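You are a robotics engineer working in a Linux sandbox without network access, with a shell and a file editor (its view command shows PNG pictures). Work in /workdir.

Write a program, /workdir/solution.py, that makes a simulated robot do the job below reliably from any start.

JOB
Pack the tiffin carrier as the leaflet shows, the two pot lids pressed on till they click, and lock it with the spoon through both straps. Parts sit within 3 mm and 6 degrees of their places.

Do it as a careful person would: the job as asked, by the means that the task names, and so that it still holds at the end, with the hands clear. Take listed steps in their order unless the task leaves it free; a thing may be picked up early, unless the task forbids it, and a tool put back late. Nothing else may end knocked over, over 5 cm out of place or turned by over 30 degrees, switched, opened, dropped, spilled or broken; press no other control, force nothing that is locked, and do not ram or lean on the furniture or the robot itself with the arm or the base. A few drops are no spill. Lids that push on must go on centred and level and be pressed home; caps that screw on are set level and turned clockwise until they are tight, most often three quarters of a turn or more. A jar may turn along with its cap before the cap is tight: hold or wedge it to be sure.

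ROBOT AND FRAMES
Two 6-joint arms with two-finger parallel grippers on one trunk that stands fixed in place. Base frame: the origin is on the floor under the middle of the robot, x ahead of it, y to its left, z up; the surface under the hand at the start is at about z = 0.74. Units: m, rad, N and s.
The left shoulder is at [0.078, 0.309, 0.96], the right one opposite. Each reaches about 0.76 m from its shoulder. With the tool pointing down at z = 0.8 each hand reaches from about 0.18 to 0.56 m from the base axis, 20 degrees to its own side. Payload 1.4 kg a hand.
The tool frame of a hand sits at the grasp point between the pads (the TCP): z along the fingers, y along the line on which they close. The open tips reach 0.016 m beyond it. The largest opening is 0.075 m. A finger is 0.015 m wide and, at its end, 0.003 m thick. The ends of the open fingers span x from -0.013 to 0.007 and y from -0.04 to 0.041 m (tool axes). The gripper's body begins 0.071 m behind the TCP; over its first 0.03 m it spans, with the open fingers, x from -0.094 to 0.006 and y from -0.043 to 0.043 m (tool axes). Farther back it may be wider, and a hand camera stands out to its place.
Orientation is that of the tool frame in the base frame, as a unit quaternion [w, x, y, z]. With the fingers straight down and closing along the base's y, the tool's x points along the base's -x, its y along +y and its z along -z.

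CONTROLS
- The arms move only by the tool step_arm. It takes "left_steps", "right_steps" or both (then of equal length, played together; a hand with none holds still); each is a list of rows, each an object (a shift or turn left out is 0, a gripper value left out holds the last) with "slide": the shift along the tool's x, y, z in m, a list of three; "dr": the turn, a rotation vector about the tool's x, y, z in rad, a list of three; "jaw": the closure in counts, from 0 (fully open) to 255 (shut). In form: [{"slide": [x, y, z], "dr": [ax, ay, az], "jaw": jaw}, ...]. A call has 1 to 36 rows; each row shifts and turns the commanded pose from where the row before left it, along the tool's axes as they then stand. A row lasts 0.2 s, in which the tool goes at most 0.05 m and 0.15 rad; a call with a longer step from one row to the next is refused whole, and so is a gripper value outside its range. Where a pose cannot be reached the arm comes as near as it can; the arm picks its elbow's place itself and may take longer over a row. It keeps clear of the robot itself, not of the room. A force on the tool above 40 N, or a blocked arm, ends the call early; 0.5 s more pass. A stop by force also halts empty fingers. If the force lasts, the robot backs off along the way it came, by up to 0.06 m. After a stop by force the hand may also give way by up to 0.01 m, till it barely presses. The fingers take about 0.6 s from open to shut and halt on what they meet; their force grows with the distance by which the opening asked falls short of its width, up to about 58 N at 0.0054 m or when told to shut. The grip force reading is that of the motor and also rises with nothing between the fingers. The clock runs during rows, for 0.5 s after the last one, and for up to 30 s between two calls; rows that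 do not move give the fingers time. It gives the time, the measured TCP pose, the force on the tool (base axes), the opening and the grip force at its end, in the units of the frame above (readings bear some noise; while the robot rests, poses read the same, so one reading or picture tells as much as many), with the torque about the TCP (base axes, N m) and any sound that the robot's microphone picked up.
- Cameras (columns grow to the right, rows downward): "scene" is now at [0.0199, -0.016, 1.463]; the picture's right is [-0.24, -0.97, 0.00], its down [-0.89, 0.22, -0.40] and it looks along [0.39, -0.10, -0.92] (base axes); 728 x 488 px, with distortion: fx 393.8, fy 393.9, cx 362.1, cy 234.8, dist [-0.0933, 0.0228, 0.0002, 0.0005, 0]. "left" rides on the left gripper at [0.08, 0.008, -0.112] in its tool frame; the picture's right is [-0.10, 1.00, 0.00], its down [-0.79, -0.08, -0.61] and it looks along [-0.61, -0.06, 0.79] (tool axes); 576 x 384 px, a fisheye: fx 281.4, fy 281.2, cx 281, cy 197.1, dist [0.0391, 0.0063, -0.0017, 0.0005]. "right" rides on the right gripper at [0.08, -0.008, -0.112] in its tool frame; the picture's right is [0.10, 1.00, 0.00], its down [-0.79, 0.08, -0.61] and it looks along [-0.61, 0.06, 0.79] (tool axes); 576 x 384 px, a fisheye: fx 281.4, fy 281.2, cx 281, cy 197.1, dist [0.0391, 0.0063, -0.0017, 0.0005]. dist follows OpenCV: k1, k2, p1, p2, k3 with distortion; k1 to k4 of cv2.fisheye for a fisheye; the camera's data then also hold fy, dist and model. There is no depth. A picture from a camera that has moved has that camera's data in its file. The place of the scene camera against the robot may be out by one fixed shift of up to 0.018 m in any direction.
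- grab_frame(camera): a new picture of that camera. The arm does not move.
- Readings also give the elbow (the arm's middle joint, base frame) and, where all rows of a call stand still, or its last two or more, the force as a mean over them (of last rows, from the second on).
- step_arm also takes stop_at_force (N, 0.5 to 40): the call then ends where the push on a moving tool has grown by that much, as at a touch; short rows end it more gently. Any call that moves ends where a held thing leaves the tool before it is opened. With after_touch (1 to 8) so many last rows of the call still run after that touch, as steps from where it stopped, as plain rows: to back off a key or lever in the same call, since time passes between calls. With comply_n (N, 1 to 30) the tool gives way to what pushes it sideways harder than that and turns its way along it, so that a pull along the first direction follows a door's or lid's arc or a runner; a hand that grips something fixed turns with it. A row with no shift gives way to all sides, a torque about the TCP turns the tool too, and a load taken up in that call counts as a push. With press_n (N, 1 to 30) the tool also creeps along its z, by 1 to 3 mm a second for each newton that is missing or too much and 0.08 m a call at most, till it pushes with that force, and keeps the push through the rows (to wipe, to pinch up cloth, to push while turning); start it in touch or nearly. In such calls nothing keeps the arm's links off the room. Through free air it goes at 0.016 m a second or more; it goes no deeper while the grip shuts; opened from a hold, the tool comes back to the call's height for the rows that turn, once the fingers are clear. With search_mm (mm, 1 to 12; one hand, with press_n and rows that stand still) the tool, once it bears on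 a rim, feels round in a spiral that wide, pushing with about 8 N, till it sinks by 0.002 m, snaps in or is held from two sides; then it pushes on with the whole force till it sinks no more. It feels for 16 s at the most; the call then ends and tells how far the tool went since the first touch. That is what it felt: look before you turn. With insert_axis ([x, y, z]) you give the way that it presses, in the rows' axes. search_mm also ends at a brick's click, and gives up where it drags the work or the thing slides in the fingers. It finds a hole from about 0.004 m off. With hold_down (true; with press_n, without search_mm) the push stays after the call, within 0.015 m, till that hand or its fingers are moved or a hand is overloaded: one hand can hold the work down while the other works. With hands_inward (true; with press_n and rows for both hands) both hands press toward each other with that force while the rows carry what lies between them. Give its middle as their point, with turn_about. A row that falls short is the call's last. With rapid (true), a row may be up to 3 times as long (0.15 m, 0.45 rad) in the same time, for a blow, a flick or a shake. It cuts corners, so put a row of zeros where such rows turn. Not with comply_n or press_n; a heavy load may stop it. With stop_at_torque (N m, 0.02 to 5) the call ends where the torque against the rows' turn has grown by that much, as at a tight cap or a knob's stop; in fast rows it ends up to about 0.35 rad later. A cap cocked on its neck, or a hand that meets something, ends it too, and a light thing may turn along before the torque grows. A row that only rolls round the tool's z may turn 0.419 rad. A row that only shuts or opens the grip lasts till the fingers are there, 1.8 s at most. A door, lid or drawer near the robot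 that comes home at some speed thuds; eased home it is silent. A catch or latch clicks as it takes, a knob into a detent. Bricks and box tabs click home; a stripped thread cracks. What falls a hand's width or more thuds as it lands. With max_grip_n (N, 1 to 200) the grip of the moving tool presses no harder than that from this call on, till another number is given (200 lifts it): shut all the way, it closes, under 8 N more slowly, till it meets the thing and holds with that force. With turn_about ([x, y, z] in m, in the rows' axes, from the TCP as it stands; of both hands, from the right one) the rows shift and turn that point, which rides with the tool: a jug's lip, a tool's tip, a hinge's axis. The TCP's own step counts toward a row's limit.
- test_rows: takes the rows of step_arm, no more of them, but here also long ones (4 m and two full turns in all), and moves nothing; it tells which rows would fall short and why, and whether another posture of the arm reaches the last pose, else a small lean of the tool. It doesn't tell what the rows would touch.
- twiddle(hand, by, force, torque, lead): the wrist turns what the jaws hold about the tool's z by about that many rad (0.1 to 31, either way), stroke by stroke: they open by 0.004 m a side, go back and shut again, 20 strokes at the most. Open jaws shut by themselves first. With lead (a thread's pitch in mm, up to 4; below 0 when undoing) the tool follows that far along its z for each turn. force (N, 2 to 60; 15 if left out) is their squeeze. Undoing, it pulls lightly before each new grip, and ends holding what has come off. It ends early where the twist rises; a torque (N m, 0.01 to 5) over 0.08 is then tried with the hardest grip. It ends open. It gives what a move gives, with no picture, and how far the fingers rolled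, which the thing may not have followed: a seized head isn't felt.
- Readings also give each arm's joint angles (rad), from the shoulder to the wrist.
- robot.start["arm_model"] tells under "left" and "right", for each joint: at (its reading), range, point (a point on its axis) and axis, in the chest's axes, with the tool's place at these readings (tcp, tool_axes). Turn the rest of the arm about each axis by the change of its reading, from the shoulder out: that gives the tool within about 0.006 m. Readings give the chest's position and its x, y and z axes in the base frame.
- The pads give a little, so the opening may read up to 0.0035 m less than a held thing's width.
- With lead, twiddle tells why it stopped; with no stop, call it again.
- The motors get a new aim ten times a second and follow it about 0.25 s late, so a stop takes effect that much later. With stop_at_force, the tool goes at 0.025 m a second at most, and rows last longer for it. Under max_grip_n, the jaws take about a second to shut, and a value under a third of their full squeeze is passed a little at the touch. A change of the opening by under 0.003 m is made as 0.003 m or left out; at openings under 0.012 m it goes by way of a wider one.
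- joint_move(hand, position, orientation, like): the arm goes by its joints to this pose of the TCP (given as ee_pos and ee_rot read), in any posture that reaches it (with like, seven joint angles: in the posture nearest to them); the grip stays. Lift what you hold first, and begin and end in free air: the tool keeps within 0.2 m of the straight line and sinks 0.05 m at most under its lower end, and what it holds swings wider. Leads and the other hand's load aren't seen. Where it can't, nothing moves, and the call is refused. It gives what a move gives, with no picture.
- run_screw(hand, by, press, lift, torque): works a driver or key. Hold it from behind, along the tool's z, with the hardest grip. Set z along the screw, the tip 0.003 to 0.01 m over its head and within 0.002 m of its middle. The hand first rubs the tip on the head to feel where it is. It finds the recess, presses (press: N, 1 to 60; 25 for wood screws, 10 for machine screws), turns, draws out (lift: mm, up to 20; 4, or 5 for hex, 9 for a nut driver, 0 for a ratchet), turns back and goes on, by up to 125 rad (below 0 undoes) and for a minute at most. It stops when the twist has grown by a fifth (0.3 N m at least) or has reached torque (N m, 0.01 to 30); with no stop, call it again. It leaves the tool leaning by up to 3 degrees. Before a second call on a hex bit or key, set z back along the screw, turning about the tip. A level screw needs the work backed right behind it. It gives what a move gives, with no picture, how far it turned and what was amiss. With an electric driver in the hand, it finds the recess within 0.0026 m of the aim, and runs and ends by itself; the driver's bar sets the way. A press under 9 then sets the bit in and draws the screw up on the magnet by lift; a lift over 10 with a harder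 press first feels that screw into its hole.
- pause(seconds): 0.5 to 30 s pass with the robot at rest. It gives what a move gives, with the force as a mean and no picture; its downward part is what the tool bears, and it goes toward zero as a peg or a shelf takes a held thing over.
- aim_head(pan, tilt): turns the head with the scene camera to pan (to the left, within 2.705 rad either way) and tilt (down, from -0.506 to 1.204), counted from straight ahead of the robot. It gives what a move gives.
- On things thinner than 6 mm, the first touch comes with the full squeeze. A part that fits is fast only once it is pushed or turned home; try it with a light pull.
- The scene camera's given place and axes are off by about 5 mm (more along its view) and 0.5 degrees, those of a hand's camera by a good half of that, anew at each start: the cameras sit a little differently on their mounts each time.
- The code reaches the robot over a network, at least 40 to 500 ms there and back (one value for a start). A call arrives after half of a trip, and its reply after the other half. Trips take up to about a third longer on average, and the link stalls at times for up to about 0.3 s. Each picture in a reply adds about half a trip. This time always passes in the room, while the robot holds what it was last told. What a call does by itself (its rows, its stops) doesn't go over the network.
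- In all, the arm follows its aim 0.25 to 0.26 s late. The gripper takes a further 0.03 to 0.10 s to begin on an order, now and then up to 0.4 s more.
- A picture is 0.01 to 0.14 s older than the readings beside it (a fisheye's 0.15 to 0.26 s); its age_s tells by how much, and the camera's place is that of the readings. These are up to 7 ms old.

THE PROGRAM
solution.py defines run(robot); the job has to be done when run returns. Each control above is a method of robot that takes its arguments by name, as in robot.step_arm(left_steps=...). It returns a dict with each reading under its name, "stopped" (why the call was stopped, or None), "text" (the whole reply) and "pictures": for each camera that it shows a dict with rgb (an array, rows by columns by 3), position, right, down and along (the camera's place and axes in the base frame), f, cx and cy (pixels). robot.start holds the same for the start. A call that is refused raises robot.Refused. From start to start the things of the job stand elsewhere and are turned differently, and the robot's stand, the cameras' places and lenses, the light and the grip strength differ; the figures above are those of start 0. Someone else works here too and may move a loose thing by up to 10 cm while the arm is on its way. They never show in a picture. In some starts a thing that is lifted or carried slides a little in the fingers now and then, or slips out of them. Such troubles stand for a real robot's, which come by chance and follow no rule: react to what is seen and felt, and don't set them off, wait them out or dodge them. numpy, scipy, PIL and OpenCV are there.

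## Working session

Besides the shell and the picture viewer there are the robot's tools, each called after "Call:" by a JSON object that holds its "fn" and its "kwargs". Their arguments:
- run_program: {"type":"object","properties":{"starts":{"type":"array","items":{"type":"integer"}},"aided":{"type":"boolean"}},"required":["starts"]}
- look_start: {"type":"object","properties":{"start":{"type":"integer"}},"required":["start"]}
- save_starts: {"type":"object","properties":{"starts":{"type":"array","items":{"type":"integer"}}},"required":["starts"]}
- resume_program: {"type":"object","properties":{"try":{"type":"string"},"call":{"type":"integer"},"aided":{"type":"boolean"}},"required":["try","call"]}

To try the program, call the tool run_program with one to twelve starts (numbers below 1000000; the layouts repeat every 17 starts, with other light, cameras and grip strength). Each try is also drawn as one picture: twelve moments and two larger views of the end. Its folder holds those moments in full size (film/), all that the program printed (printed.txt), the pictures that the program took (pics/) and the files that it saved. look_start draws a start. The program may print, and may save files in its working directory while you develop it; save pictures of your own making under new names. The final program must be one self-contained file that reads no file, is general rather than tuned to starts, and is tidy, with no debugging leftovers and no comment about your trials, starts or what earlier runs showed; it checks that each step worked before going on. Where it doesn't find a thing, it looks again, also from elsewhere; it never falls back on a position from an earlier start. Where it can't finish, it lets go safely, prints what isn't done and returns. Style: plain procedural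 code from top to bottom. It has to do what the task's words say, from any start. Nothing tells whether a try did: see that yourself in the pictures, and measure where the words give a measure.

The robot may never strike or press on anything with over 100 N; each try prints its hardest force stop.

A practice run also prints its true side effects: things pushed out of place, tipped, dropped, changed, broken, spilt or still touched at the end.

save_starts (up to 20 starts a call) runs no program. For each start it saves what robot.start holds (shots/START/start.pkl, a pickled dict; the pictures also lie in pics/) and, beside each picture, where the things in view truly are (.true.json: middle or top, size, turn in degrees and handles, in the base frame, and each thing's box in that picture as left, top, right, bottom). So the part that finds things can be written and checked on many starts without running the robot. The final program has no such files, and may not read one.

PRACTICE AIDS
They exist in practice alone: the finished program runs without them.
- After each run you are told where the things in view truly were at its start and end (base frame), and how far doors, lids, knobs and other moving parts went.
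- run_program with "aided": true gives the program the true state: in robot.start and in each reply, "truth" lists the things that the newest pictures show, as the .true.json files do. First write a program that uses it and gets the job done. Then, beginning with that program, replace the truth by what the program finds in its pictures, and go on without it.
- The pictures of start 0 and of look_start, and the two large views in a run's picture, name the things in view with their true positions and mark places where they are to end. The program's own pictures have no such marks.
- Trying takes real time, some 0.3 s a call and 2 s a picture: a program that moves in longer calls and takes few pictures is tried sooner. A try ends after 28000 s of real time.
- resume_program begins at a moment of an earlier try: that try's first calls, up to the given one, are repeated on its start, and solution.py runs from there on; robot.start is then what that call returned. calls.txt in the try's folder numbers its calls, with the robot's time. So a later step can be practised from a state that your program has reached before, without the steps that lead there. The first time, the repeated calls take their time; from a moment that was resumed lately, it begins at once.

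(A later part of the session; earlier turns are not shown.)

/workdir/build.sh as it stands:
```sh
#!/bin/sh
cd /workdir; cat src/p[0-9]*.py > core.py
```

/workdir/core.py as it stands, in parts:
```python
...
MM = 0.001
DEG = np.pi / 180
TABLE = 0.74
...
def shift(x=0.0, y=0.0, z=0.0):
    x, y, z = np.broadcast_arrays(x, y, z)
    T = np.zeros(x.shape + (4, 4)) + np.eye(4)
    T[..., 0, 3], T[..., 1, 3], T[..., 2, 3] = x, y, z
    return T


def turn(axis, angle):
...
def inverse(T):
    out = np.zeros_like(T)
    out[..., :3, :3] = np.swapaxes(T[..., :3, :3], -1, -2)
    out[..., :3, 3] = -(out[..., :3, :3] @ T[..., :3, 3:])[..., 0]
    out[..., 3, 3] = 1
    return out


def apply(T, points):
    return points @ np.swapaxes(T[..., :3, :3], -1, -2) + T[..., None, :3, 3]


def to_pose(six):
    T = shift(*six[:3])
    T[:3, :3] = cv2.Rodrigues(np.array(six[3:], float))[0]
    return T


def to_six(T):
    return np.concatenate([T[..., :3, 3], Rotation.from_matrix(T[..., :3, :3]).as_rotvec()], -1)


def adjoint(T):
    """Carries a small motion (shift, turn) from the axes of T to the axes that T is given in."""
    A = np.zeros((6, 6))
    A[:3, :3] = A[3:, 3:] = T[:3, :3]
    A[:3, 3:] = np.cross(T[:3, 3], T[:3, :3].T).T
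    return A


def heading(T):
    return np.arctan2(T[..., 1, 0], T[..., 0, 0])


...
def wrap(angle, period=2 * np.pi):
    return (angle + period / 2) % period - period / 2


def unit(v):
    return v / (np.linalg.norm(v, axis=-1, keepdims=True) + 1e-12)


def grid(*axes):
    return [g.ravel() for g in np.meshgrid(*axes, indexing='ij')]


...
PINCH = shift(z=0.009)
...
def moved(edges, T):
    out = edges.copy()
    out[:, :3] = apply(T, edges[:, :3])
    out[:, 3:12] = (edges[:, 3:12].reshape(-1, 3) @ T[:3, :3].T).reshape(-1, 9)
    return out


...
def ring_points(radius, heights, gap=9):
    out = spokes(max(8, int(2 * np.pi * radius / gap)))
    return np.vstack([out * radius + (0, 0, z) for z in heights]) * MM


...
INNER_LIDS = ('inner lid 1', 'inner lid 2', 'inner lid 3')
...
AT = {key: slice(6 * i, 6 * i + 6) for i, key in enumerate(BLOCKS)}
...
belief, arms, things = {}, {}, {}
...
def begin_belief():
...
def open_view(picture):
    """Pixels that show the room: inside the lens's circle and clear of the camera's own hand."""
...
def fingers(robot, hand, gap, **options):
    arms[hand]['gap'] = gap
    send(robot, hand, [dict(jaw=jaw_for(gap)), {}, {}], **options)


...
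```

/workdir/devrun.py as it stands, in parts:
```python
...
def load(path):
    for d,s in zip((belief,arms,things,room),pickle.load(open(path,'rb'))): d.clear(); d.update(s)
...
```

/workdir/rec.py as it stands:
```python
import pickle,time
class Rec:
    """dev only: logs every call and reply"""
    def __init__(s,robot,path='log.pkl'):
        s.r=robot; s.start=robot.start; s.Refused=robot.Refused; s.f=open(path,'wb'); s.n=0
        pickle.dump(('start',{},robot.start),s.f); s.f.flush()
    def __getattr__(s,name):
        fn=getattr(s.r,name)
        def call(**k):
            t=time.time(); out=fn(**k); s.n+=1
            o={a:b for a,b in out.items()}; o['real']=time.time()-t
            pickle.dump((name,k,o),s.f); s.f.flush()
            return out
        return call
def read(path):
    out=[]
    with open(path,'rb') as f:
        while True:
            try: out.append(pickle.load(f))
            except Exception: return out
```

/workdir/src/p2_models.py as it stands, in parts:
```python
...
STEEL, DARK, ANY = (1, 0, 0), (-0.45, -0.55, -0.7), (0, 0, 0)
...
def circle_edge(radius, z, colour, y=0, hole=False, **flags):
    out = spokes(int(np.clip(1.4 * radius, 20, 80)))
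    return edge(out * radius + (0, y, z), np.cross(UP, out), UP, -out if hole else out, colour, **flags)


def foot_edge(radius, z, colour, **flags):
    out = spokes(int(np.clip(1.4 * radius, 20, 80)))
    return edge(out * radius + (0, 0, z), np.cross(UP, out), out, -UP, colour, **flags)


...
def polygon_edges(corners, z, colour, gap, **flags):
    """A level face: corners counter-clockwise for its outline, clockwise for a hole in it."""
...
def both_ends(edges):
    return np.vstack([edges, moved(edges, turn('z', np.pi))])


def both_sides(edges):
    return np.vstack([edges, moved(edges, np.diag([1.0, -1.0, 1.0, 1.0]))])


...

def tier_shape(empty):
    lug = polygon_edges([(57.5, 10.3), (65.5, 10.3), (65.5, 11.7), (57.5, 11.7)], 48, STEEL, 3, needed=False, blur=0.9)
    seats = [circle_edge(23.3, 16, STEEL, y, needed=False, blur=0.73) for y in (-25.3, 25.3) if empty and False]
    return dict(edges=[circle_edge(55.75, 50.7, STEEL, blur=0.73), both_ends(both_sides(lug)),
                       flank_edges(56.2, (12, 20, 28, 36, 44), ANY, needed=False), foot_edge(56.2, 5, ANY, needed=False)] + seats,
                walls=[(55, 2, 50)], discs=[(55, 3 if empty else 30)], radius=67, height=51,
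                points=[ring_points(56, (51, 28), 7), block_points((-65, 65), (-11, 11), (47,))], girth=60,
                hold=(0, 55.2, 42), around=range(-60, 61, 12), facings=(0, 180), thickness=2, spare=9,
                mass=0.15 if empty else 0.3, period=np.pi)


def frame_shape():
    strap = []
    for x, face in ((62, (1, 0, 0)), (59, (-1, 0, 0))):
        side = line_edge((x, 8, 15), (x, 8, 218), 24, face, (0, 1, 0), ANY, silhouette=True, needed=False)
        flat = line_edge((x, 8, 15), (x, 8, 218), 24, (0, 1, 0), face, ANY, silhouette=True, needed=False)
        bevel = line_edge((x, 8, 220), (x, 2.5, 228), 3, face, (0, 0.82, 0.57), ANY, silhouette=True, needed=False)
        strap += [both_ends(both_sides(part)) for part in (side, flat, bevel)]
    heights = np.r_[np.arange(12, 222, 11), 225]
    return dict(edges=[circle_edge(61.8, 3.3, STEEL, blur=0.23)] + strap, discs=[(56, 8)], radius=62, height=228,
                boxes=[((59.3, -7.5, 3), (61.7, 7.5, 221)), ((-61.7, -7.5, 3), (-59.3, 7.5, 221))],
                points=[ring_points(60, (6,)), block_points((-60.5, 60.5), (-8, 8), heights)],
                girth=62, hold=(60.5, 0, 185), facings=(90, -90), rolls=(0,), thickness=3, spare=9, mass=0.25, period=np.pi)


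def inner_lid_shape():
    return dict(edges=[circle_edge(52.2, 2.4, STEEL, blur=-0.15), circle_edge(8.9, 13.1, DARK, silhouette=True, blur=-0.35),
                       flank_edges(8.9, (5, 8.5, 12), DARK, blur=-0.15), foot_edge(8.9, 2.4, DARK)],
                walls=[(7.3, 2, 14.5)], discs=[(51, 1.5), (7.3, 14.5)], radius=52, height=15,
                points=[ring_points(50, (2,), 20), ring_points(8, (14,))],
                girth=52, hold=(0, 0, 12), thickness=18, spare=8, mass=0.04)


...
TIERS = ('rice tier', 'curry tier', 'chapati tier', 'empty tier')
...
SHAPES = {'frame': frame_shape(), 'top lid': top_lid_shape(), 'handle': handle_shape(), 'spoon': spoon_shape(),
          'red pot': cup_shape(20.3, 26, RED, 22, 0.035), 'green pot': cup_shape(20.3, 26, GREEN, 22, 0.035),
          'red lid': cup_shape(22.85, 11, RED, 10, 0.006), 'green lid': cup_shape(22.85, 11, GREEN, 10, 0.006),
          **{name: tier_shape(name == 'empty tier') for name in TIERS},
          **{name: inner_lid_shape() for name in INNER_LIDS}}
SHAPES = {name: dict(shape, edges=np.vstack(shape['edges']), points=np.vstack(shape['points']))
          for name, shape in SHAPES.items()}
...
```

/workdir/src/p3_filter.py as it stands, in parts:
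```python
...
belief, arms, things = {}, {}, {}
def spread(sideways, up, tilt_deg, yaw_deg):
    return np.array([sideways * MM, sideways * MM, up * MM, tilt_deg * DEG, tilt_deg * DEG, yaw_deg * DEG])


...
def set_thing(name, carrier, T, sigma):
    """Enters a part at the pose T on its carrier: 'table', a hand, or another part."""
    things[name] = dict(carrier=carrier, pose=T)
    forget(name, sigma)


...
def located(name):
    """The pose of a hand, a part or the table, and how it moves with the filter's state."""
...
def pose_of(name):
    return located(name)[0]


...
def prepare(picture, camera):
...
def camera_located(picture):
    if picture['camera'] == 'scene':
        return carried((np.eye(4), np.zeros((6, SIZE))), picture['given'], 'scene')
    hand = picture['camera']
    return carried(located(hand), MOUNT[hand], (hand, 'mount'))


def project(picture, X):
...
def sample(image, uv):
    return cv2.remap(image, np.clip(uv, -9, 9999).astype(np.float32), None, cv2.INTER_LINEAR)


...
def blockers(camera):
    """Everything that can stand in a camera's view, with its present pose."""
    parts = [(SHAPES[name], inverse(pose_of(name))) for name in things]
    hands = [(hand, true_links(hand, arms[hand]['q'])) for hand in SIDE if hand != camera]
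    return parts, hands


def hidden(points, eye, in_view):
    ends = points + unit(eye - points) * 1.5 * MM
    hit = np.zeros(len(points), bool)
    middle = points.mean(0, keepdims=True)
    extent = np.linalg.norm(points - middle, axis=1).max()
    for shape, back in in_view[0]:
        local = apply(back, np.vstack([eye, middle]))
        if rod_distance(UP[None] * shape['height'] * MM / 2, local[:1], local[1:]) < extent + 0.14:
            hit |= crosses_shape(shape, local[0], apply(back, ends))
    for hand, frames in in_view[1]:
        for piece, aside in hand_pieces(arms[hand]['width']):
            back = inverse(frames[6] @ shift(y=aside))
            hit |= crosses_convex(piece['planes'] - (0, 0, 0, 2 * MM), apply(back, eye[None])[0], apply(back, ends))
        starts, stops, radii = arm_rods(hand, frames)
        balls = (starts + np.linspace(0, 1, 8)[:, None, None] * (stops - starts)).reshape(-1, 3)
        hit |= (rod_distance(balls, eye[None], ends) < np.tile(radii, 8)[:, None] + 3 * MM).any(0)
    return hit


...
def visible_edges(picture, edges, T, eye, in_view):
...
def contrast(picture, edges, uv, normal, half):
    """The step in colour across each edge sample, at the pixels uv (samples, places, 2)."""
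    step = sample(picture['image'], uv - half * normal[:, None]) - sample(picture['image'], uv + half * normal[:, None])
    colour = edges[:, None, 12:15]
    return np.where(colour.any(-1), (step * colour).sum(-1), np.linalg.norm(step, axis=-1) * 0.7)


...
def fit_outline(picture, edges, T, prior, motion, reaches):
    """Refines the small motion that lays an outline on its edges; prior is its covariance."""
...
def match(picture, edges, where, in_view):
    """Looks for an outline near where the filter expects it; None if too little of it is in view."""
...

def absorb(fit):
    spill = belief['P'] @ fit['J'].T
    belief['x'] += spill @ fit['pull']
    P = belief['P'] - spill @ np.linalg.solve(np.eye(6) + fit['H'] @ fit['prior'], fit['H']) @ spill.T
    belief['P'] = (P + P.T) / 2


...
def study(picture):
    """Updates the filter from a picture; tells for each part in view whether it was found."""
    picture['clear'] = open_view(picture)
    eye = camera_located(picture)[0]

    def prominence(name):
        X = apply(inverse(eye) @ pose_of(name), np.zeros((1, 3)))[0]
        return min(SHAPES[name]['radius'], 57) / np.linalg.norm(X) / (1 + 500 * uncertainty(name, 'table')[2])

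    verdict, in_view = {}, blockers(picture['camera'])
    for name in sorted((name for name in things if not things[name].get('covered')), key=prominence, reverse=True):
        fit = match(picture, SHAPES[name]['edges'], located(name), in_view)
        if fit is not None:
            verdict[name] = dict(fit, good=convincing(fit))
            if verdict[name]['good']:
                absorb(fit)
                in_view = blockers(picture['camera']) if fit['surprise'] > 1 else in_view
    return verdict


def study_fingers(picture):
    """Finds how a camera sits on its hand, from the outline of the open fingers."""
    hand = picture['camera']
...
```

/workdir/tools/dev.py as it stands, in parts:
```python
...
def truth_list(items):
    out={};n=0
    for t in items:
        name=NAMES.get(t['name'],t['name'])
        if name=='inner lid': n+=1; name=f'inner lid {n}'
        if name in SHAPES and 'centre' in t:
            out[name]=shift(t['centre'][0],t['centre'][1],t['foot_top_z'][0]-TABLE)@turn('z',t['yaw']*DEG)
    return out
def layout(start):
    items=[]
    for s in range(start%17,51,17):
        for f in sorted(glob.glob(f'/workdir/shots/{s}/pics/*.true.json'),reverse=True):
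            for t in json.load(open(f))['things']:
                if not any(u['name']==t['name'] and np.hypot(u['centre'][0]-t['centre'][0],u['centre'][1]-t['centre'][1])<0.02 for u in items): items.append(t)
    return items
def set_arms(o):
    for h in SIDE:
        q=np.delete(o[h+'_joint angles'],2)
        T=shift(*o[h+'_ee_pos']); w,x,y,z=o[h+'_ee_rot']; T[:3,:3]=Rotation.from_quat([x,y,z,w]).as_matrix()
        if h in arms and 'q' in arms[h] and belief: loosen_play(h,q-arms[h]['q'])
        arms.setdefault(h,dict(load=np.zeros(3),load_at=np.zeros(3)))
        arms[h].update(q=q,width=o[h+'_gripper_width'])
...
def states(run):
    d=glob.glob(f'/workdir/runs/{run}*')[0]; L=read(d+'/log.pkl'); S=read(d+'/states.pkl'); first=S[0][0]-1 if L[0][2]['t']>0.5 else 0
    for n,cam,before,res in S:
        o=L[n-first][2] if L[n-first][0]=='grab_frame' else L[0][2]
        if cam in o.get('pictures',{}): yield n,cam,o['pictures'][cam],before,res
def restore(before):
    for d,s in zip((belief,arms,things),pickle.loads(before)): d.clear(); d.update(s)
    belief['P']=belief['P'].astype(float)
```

```bash
cd /workdir; python - <<'EOF'
s=open('src/p2_models.py').read()
a=s.index("def tier_shape"); b=s.index("                walls=[(55, 2, 50)]")
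s=s[:a]+'''def tier_shape(empty):
    lug = polygon_edges([(57.5, 9.85), (65.9, 9.85), (65.9, 12.3), (57.5, 12.3)], 48, STEEL, 1.7, needed=False, blur=0.5)
    return dict(edges=[circle_edge(55.75, 50.7, STEEL, blur=0.73), both_ends(both_sides(lug)),
                       foot_edge(56.1, 5, ANY, needed=False)],
'''+s[b:]
s=s.replace("foot_edge(8.9, 2.4, DARK)","foot_edge(9.1, 2, DARK, blur=-0.1)").replace("facings=(90, -90), rolls=(0,),","facings=(90, -90),")
open('src/p2_models.py','w').write(s)

s=open('src/p3_filter.py').read()
s=s.replace("""    step = sample(picture['image'], uv - half * normal[:, None]) - sample(picture['image'], uv + half * normal[:, None])
""","""    across = half * normal.reshape(len(uv), -1, 2)
    step = sample(picture['image'], uv - across) - sample(picture['image'], uv + across)
""").replace('''"""The step in colour across each edge sample, at the pixels uv (samples, places, 2)."""''','''"""The step in colour across each edge sample, at the pixels uv (samples, places, 2)."""''')
a=s.index("def absorb(")
s=s[:a]+'''def refit(picture, name, pose, sigma, in_view):
    """Fits a part's outline from a guess at its pose in the room, whatever the filter holds of it."""
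    eye = camera_located(picture)[0]
    T = inverse(eye) @ pose
    prior = adjoint(T) @ np.diag(sigma ** 2) @ adjoint(T).T
    others = ({other: entry for other, entry in in_view[0].items() if other != name}, in_view[1])
    others[0][name] = inverse(pose)
    seen = visible_edges(picture, SHAPES[name]['edges'], T, eye, others)
    if len(seen) < 14:
        return dict(found=0, share=0)
    fit = fit_outline(picture, seen, T, prior, np.zeros(6), (4, 3, 2, 1.5))
    return dict(fit, pose=to_pose(fit['motion']) @ T, place=eye @ to_pose(fit['motion']) @ T)


def likeliest(picture, name, poses, edges, count):
    """Of many poses of a part in the room, the few distinct ones whose edges meet the most contrast."""
    Ts = inverse(camera_located(picture)[0]) @ poses
    uv, ahead, out = [np.swapaxes(project(picture, apply(Ts, edges[:, :3] + step)), 0, 1)
                      for step in (0, 1e-4 * edges[:, 3:6], 1e-4 * edges[:, 9:12])]
    normal = unit((ahead - uv)[..., ::-1] * (1, -1))
    normal *= np.sign((normal * (out - uv)).sum(-1, keepdims=True))
    score = (np.tanh(contrast(picture, edges, uv, normal, 1.5) / 20) * sample(picture['clear'], uv)).sum(0)
    chosen = []
    for _ in range(count):
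        chosen.append(np.argmax(score))
        score[np.linalg.norm(uv - uv[:, chosen[-1:]], axis=-1).mean(0) < 4] = -np.inf
    return poses[chosen]


def after_slip(picture, name, in_view):
    """The best fit of a held part, had it slid or swung between the fingers."""
    hand, T = pose_of(things[name]['carrier']) @ PINCH, pose_of(name)
    along, up, swing = grid(np.linspace(-1, 1, 17), np.linspace(-1, 1, 9), np.linspace(-1, 1, 7))
    slid = shift(0.012 * along * (name not in TIERS), 0, 0.008 * up) @ turn('y', 12 * DEG * swing)
    poses = hand @ slid @ inverse(hand) @ T @ turn('z', 16 * DEG * along * (name in TIERS))
    eye = camera_located(picture)[0]
    seen = visible_edges(picture, SHAPES[name]['edges'], inverse(eye) @ T, eye, in_view)
    guesses = likeliest(picture, name, poses, seen, 3) if len(seen) >= 14 else []
    return max((refit(picture, name, guess, spread(2, 2, 2, 3), in_view) for guess in guesses),
               key=lambda fit: fit['found'], default=dict(found=0))


'''+s[a:]
s=s.replace("""    parts = [(SHAPES[name], inverse(pose_of(name))) for name in things]
""","""    parts = {name: inverse(pose_of(name)) for name in things}
""").replace("""    for shape, back in in_view[0]:
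        local =""","""    for name, back in in_view[0].items():
        shape, local = SHAPES[name],""").replace("shape, local = SHAPES[name], apply(back, np.vstack([eye, middle]))","shape, local = SHAPES[name], apply(back, np.vstack([eye, middle]))")
s=s.replace("""        fit = match(picture, SHAPES[name]['edges'], located(name), in_view)
        if fit is not None:
""","""        fit = match(picture, SHAPES[name]['edges'], located(name), in_view)
        hand = things[name]['carrier']
        if hand == picture['camera'] and fit is not None:
            other = after_slip(picture, name, in_view)
            if other['found'] > 1.08 * fit['found'] + 4 and other['share'] > 0.55:
                note_slip(name, fit, other)
                set_thing(name, hand, inverse(pose_of(hand)) @ other['place'], spread(1.5, 1.5, 1.5, 1.5))
                in_view = blockers(hand)
                fit = match(picture, SHAPES[name]['edges'], located(name), in_view)
        if fit is not None:
""")
s+='''def note_slip(name, fit, other):
    print('   SLIP', name, round(fit['found']), round(other['found']), (to_six(inverse(pose_of(name)) @ other['place']) * (1e3, 1e3, 1e3, 57, 57, 57)).round(1))


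'''
open('src/p3_filter.py','w').write(s)
EOF
./build.sh; cat > tools/m3.py <<'EOF'
"""re-study logged pictures from their saved priors"""
from dev import *
run=sys.argv[1]; lo,hi=(int(sys.argv[2]),int(sys.argv[3])) if len(sys.argv)>3 else (0,1e9); t=time.time();k=0
for n,cam,pic,before,res in states(run):
    restore(before)
    held=[a for a in things if things[a]['carrier']==cam]
    if not held or not lo<=n<=hi: continue
    print(n,end=' '); v=study(prepare(pic,cam)); k+=1
    if held[0] in v and not v[held[0]]['good']: print('bad',held[0],round(v[held[0]]['share'],2))
print('time',(time.time()-t)/k)
EOF
cd tools; OMP_NUM_THREADS=1 python m3.py 013_start12 0 322 > /tmp/a.txt & cd /workdir/tools; OMP_NUM_THREADS=1 python m3.py 013_start15; wait; cat /tmp/a.txt
```

```text
22 25    SLIP frame 100 115 [ 0.7 -0.   0.1 -0.  -0.2 -0.1]
27 29 31 48 51 54 56 58 60 62 64 66 71 76 81 83 85 99 102 104 106 108 110 125    SLIP curry tier 79 100 [ 0.1  1.   0.1 -0.3 -0.2  0.4]
128 130 132 148 151 155    SLIP curry tier 77 89 [-1.9 -1.  -3.  -1.2  1.3 -0. ]
157 159 161 163 165 167 169 171 173 187 190 192 194 196 198 213 227    SLIP chapati tier 73 104 [ -1.7   0.9   1.   -0.8   0.  -11.4]
230    SLIP chapati tier 62 85 [  1.    0.3   0.7  -0.5  -0.1 -10. ]
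232    SLIP chapati tier 62 92 [ -0.5  -0.8  -0.4  -1.2   0.2 -10. ]
234    SLIP chapati tier 65 96 [ 0.3 -0.1  0.1 -0.6 -0.  -9.8]
239    SLIP chapati tier 65 88 [ 0.6  0.5  0.5 -0.2 -0.1 -9.3]
241    SLIP chapati tier 65 85 [ 0.9  0.4  0.4 -0.6 -0.  -8.6]
243    SLIP chapati tier 61 86 [ 2.  -0.6  1.2 -1.5 -1.3 -8.1]
245    SLIP chapati tier 67 85 [ 1.2  0.7 -0.2 -0.2 -0.1 -8. ]
247    SLIP chapati tier 60 86 [ 1.3 -0.1  1.7 -0.8 -0.2 -7.3]
249    SLIP chapati tier 61 85 [ 0.6  1.1 -0.2  0.2  0.1 -7.8]
251    SLIP chapati tier 59 82 [ 1.4 -1.   1.6 -1.6 -1.2 -7.6]
253    SLIP chapati tier 62 86 [ 0.7  1.2 -0.9  0.7  0.2 -7. ]
time 0.13325559695561726
23 26 28 30 32 34 48 51 54    SLIP rice tier 78 106 [ 0.  -0.1 -0.1  0.1 -0.1  5.9]
56    SLIP rice tier 76 110 [ 0.1 -0.  -0.2  0.   0.   6. ]
58    SLIP rice tier 68 104 [-0.  -0.1 -0.1  0.1  0.2  5.6]
60    SLIP rice tier 67 104 [-0.1  0.1  0.1  0.1  0.1  5.5]
62    SLIP rice tier 51 68 [-0.   0.1 -0.1  0.3  0.2  5.2]
66    SLIP rice tier 50 66 [-0.   0.2  0.1  0.3  0.1  5.2]
68    SLIP rice tier 53 71 [-0.1  0.  -0.   0.1  0.2  5.1]
70    SLIP rice tier 45 60 [-0.1  0.   0.2  0.   0.1  5.1]
84 87 90 92 95 97 99 114 117 119 121 123 139 142 145    SLIP curry tier 69 96 [-1.1 -0.4  1.3 -0.2  1.1  0.2]
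147 151 153 155 157 159 161 163 181 bad inner lid 2 0.02
184 bad inner lid 2 0.13
186 bad inner lid 2 0.15
188 193    SLIP inner lid 2 27 61 [-2.2 -1.8  5.5 -0.4  0.1  0.1]
195    SLIP inner lid 2 25 62 [-4.3 -0.8  5.3 -0.7  0.   0.1]
197    SLIP inner lid 2 22 63 [-4.   1.6 13.3  0.   0.1  0.4]
199 bad inner lid 2 0.18
201 214 217 220 222 224 226 228 233 235 254 bad inner lid 3 0.03
257 bad inner lid 3 0.11
259 bad inner lid 3 0.23
261    SLIP inner lid 3 33 57 [-6.6 -2.5  1.  -0.4 -0.1  0. ]
263 265    SLIP inner lid 3 16 59 [-7.3 -0.3  0.7 -0.1 -0.5  0. ]
267 bad inner lid 3 0.14
269 bad inner lid 3 0.11
282 285 288 290 292 294 296 301 303 305 307 309 313 315 317 time 0.12972234487533568
```

```bash
cd /workdir; cat > src/p6_find.py <<'EOF'
# ---------------------------------------------------------------- finding the parts

PLAN_X, PLAN_Y = np.arange(0.14, 0.8, 0.002), np.arange(-0.78, 0.62, 0.002)
KINDS = [TIERS, INNER_LIDS] + [(name,) for name in SHAPES if name not in TIERS + INNER_LIDS]


def rough_places(picture, name, count):
    """Where on the table the level outline of a part best fits a picture that is laid flat."""
    shape = SHAPES[name]
    edges = shape['edges'][(shape['edges'][:, 16] > 0) & (shape['edges'][:, 8] == 1)]
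    edges = edges[edges[:, 2] == np.median(edges[:, 2])]
    ground = shape.get('raised', 0) * MM + TABLE
    points = np.column_stack(grid(PLAN_X, PLAN_Y, [ground + edges[0, 2]]))
    X = apply(inverse(camera_located(picture)[0]), points)
    uv = project(picture, X).reshape(len(PLAN_X), -1, 2)
    flat = cv2.GaussianBlur(sample(picture['image'], uv) @ edges[0, 12:15].astype(np.float32), (0, 0), 0.8)
    slope = np.stack(np.gradient(flat), -1)
    slope *= ((sample(picture['clear'], uv) > 0) & (X[:, 2] > 0).reshape(flat.shape))[..., None]
    slope /= np.linalg.norm(slope, axis=-1, keepdims=True) + 4
    half = shape['radius'] // 2 + 2
    slope = cv2.copyMakeBorder(slope, half, half, half, half, cv2.BORDER_CONSTANT)
    yaws = np.arange(0, shape['period'], 3 * DEG) if shape['girth'] < shape['radius'] / 2 else [0]
    best, best_yaw = np.full(flat.shape, -np.inf), np.zeros(flat.shape)
    for yaw in yaws:
        turned, stencil = moved(edges, turn('z', yaw)), np.zeros((2 * half + 1, 2 * half + 1, 2), np.float32)
        np.add.at(stencil, tuple((turned[:, :2] / 0.002 + half).round().astype(int).T), -turned[:, 9:11])
        score = cv2.matchTemplate(slope, stencil, cv2.TM_CCORR) / len(edges)
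        best, best_yaw = np.maximum(best, score), np.where(score > best, yaw, best_yaw)
    places = []
    while len(places) < count and best.max() > 0.15:
        i, j = np.unravel_index(np.argmax(best), best.shape)
        places.append(shift(PLAN_X[i], PLAN_Y[j], ground) @ turn('z', best_yaw[i, j]))
        best[max(0, i - 10):i + 11, max(0, j - 10):j + 11] = 0
    return places


def sighting(picture, name, place, in_view):
    """The fit of a part from a rough place, with the best of all its headings."""
    shape, sigma = SHAPES[name], spread(3, 0.2, 0.1, 2)
    sigma[2] += 0.3 * np.sqrt(np.diag(belief['P'])[AT['scene']][2]) * (picture['camera'] == 'scene')
    fit = refit(picture, name, place, sigma, in_view)
    if 'period' in shape and fit['found']:
        headings = fit['place'] @ turn('z', np.arange(0, 2 * np.pi, DEG))
        fit = max((refit(picture, name, guess, sigma, in_view) for guess in likeliest(picture, name, headings, shape['edges'], 3)),
                  key=lambda other: other['found'])
    return fit


EOF
./build.sh; cat > tools/d1.py <<'EOF'
"""candidates in saved scene pictures against the truth"""
from dev import *
out=[]
for s in eval(sys.argv[1]):
    st=pickle.load(open(f'/workdir/shots/{s}/start.pkl','rb')); begin_belief(); arms.clear(); set_arms(st)
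    tr=truth_list(layout(s)); p=prepare(st['pictures']['scene'],'scene'); p['clear']=open_view(p); iv=blockers('scene'); t0=time.time()
    for kind in KINDS:
        n=kind[0]
        for r,pl in enumerate(rough_places(p,n,len(kind)+5)):
            f=sighting(p,n,pl,iv)
            if not f['found']: continue
            T=f['place']; d={k:np.linalg.norm(T[:2,3]-v[:2,3]) for k,v in tr.items()}; k=min(d,key=d.get)
            what=k if d[k]<0.035 else '-'
            dy=wrap(heading(T)-heading(tr[k]),SHAPES[n].get('period',1e-9))/DEG
            uv=project(p,apply(f['pose'],np.vstack([ring_points(r_,(28,),5) for r_ in (10,20,30)]))); col=np.median(sample(p['image'],uv[None])[0],0)
            out.append(dict(s=s,kind=n,rank=r,what=what,ok=what in kind,found=f['found'],share=f['share'],n=len(f['edges']),sur=f['surprise'],dy=dy,d=d[k],xy=T[:2,3],col=col,
                            other=f['hits']@(1-f['edges'][:,16])/max(1,(1-f['edges'][:,16]).sum()),rms=np.sqrt((f['residual']**2)@f['hits']/f['hits'].sum())))
    print(s,round(time.time()-t0,1),end='; ',flush=True)
pickle.dump(out,open(sys.argv[2],'wb'))
EOF
cd tools; OMP_NUM_THREADS=1 python d1.py "range(0,34,2)" /tmp/d0.pkl & cd /workdir/tools; OMP_NUM_THREADS=1 python d1.py "range(1,34,2)" /tmp/d1.pkl; wait
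cat > d2.py <<'EOF'
from dev import *
O=pickle.load(open('/tmp/d0.pkl','rb'))+pickle.load(open('/tmp/d1.pkl','rb'))
q=lambda v:np.percentile(v,[0,10,50,90,100]).round(2) if len(v) else ''
for kind in KINDS:
    A=[o for o in O if o['kind']==kind[0]]; G=[o for o in A if o['ok'] and o['d']<0.028]; B=[o for o in A if not o['ok']]
    print(f"\n{kind[0]} true {len(G)}/{34*len(kind)} share",q([o['share'] for o in G]),'other',q([o['other'] for o in G]),'n',q([o['n'] for o in G]),'dy',q([abs(o['dy']) for o in G]))
    print('   false',' '.join(f"{o['s']}:{o['what'][:4]}:{o['share']:.2f}/{o['other']:.2f}/{o['n']}" for o in sorted(B,key=lambda o:-o['share'])[:9]),end='')
EOF
python d2.py
```

```text
Traceback (most recent call last):
  File "/workdir/tools/d1.py", line 9, in <module>
    for r,pl in enumerate(rough_places(p,n,len(kind)+5)):
                          ~~~~~~~~~~~~^^^^^^^^^^^^^^^^^
  File "/workdir/core.py", line 1313, in rough_places
    slope = cv2.copyMakeBorder(slope, half, half, half, half, cv2.BORDER_CONSTANT)
cv2.error: OpenCV(4.12.0) :-1: error: (-5:Bad argument) in function 'copyMakeBorder'
> Overload resolution failed:
>  - Argument 'top' is required to be an integer
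>  - Argument 'top' is required to be an integer

Traceback (most recent call last):
  File "/workdir/tools/d1.py", line 9, in <module>
    for r,pl in enumerate(rough_places(p,n,len(kind)+5)):
                          ~~~~~~~~~~~~^^^^^^^^^^^^^^^^^
  File "/workdir/core.py", line 1313, in rough_places
    slope = cv2.copyMakeBorder(slope, half, half, half, half, cv2.BORDER_CONSTANT)
cv2.error: OpenCV(4.12.0) :-1: error: (-5:Bad argument) in function 'copyMakeBorder'
> Overload resolution failed:
>  - Argument 'top' is required to be an integer
>  - Argument 'top' is required to be an integer

Traceback (most recent call last):
  File "/workdir/tools/d2.py", line 2, in <module>
    O=pickle.load(open('/tmp/d0.pkl','rb'))+pickle.load(open('/tmp/d1.pkl','rb'))
                  ~~~~^^^^^^^^^^^^^^^^^^^^
FileNotFoundError: [Errno 2] No such file or directory: '/tmp/d0.pkl'
```

```bash
cd /workdir && ls && wc -l src/*.py && cat build.sh && cat solution.py
```

```text
__pycache__
build.sh
core.py
devrun.py
lib0.py
pics
plan6.py
rec.py
runs
shots
solution.py
src
start0
tools
view
  179 src/p1_math.py
  212 src/p2_models.py
  484 src/p3_filter.py
  234 src/p4_plan.py
  183 src/p5_move.py
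   48 src/p6_find.py
  303 src/p7_work.py
 1643 total
#!/bin/sh
cd /workdir; cat src/p[0-9]*.py > core.py
import sys
sys.path.insert(0,'/workdir')
from devrun import *
def run(robot):
    resume=json.load(open('/workdir/resume.json')) if robot.start['t']>0.5 else None
    lay=None
    if resume:
        run_,call=resume['run'],resume['call']; load(f'/workdir/runs/{run_}/ck_{call}.pkl'); robot=hook(robot,first=call)
    else:
        lay=which_layout(robot); print('layout',lay); start=robot.start; robot=hook(robot)
        begin_belief(); begin_arms(robot); truth_init(lay); first_survey(robot,start)
        save(robot,'survey')
    try:
        if not resume: site_frame(robot)
        for name,way in WAYS.items():
            if things[name]['carrier']==way[-1]['reference']: continue
            bring(robot,name,way); cover(name)
        for h in SIDE: park(robot,h)
        C.look(robot,'scene')
    except Exception: traceback.print_exc(file=sys.stdout)
```

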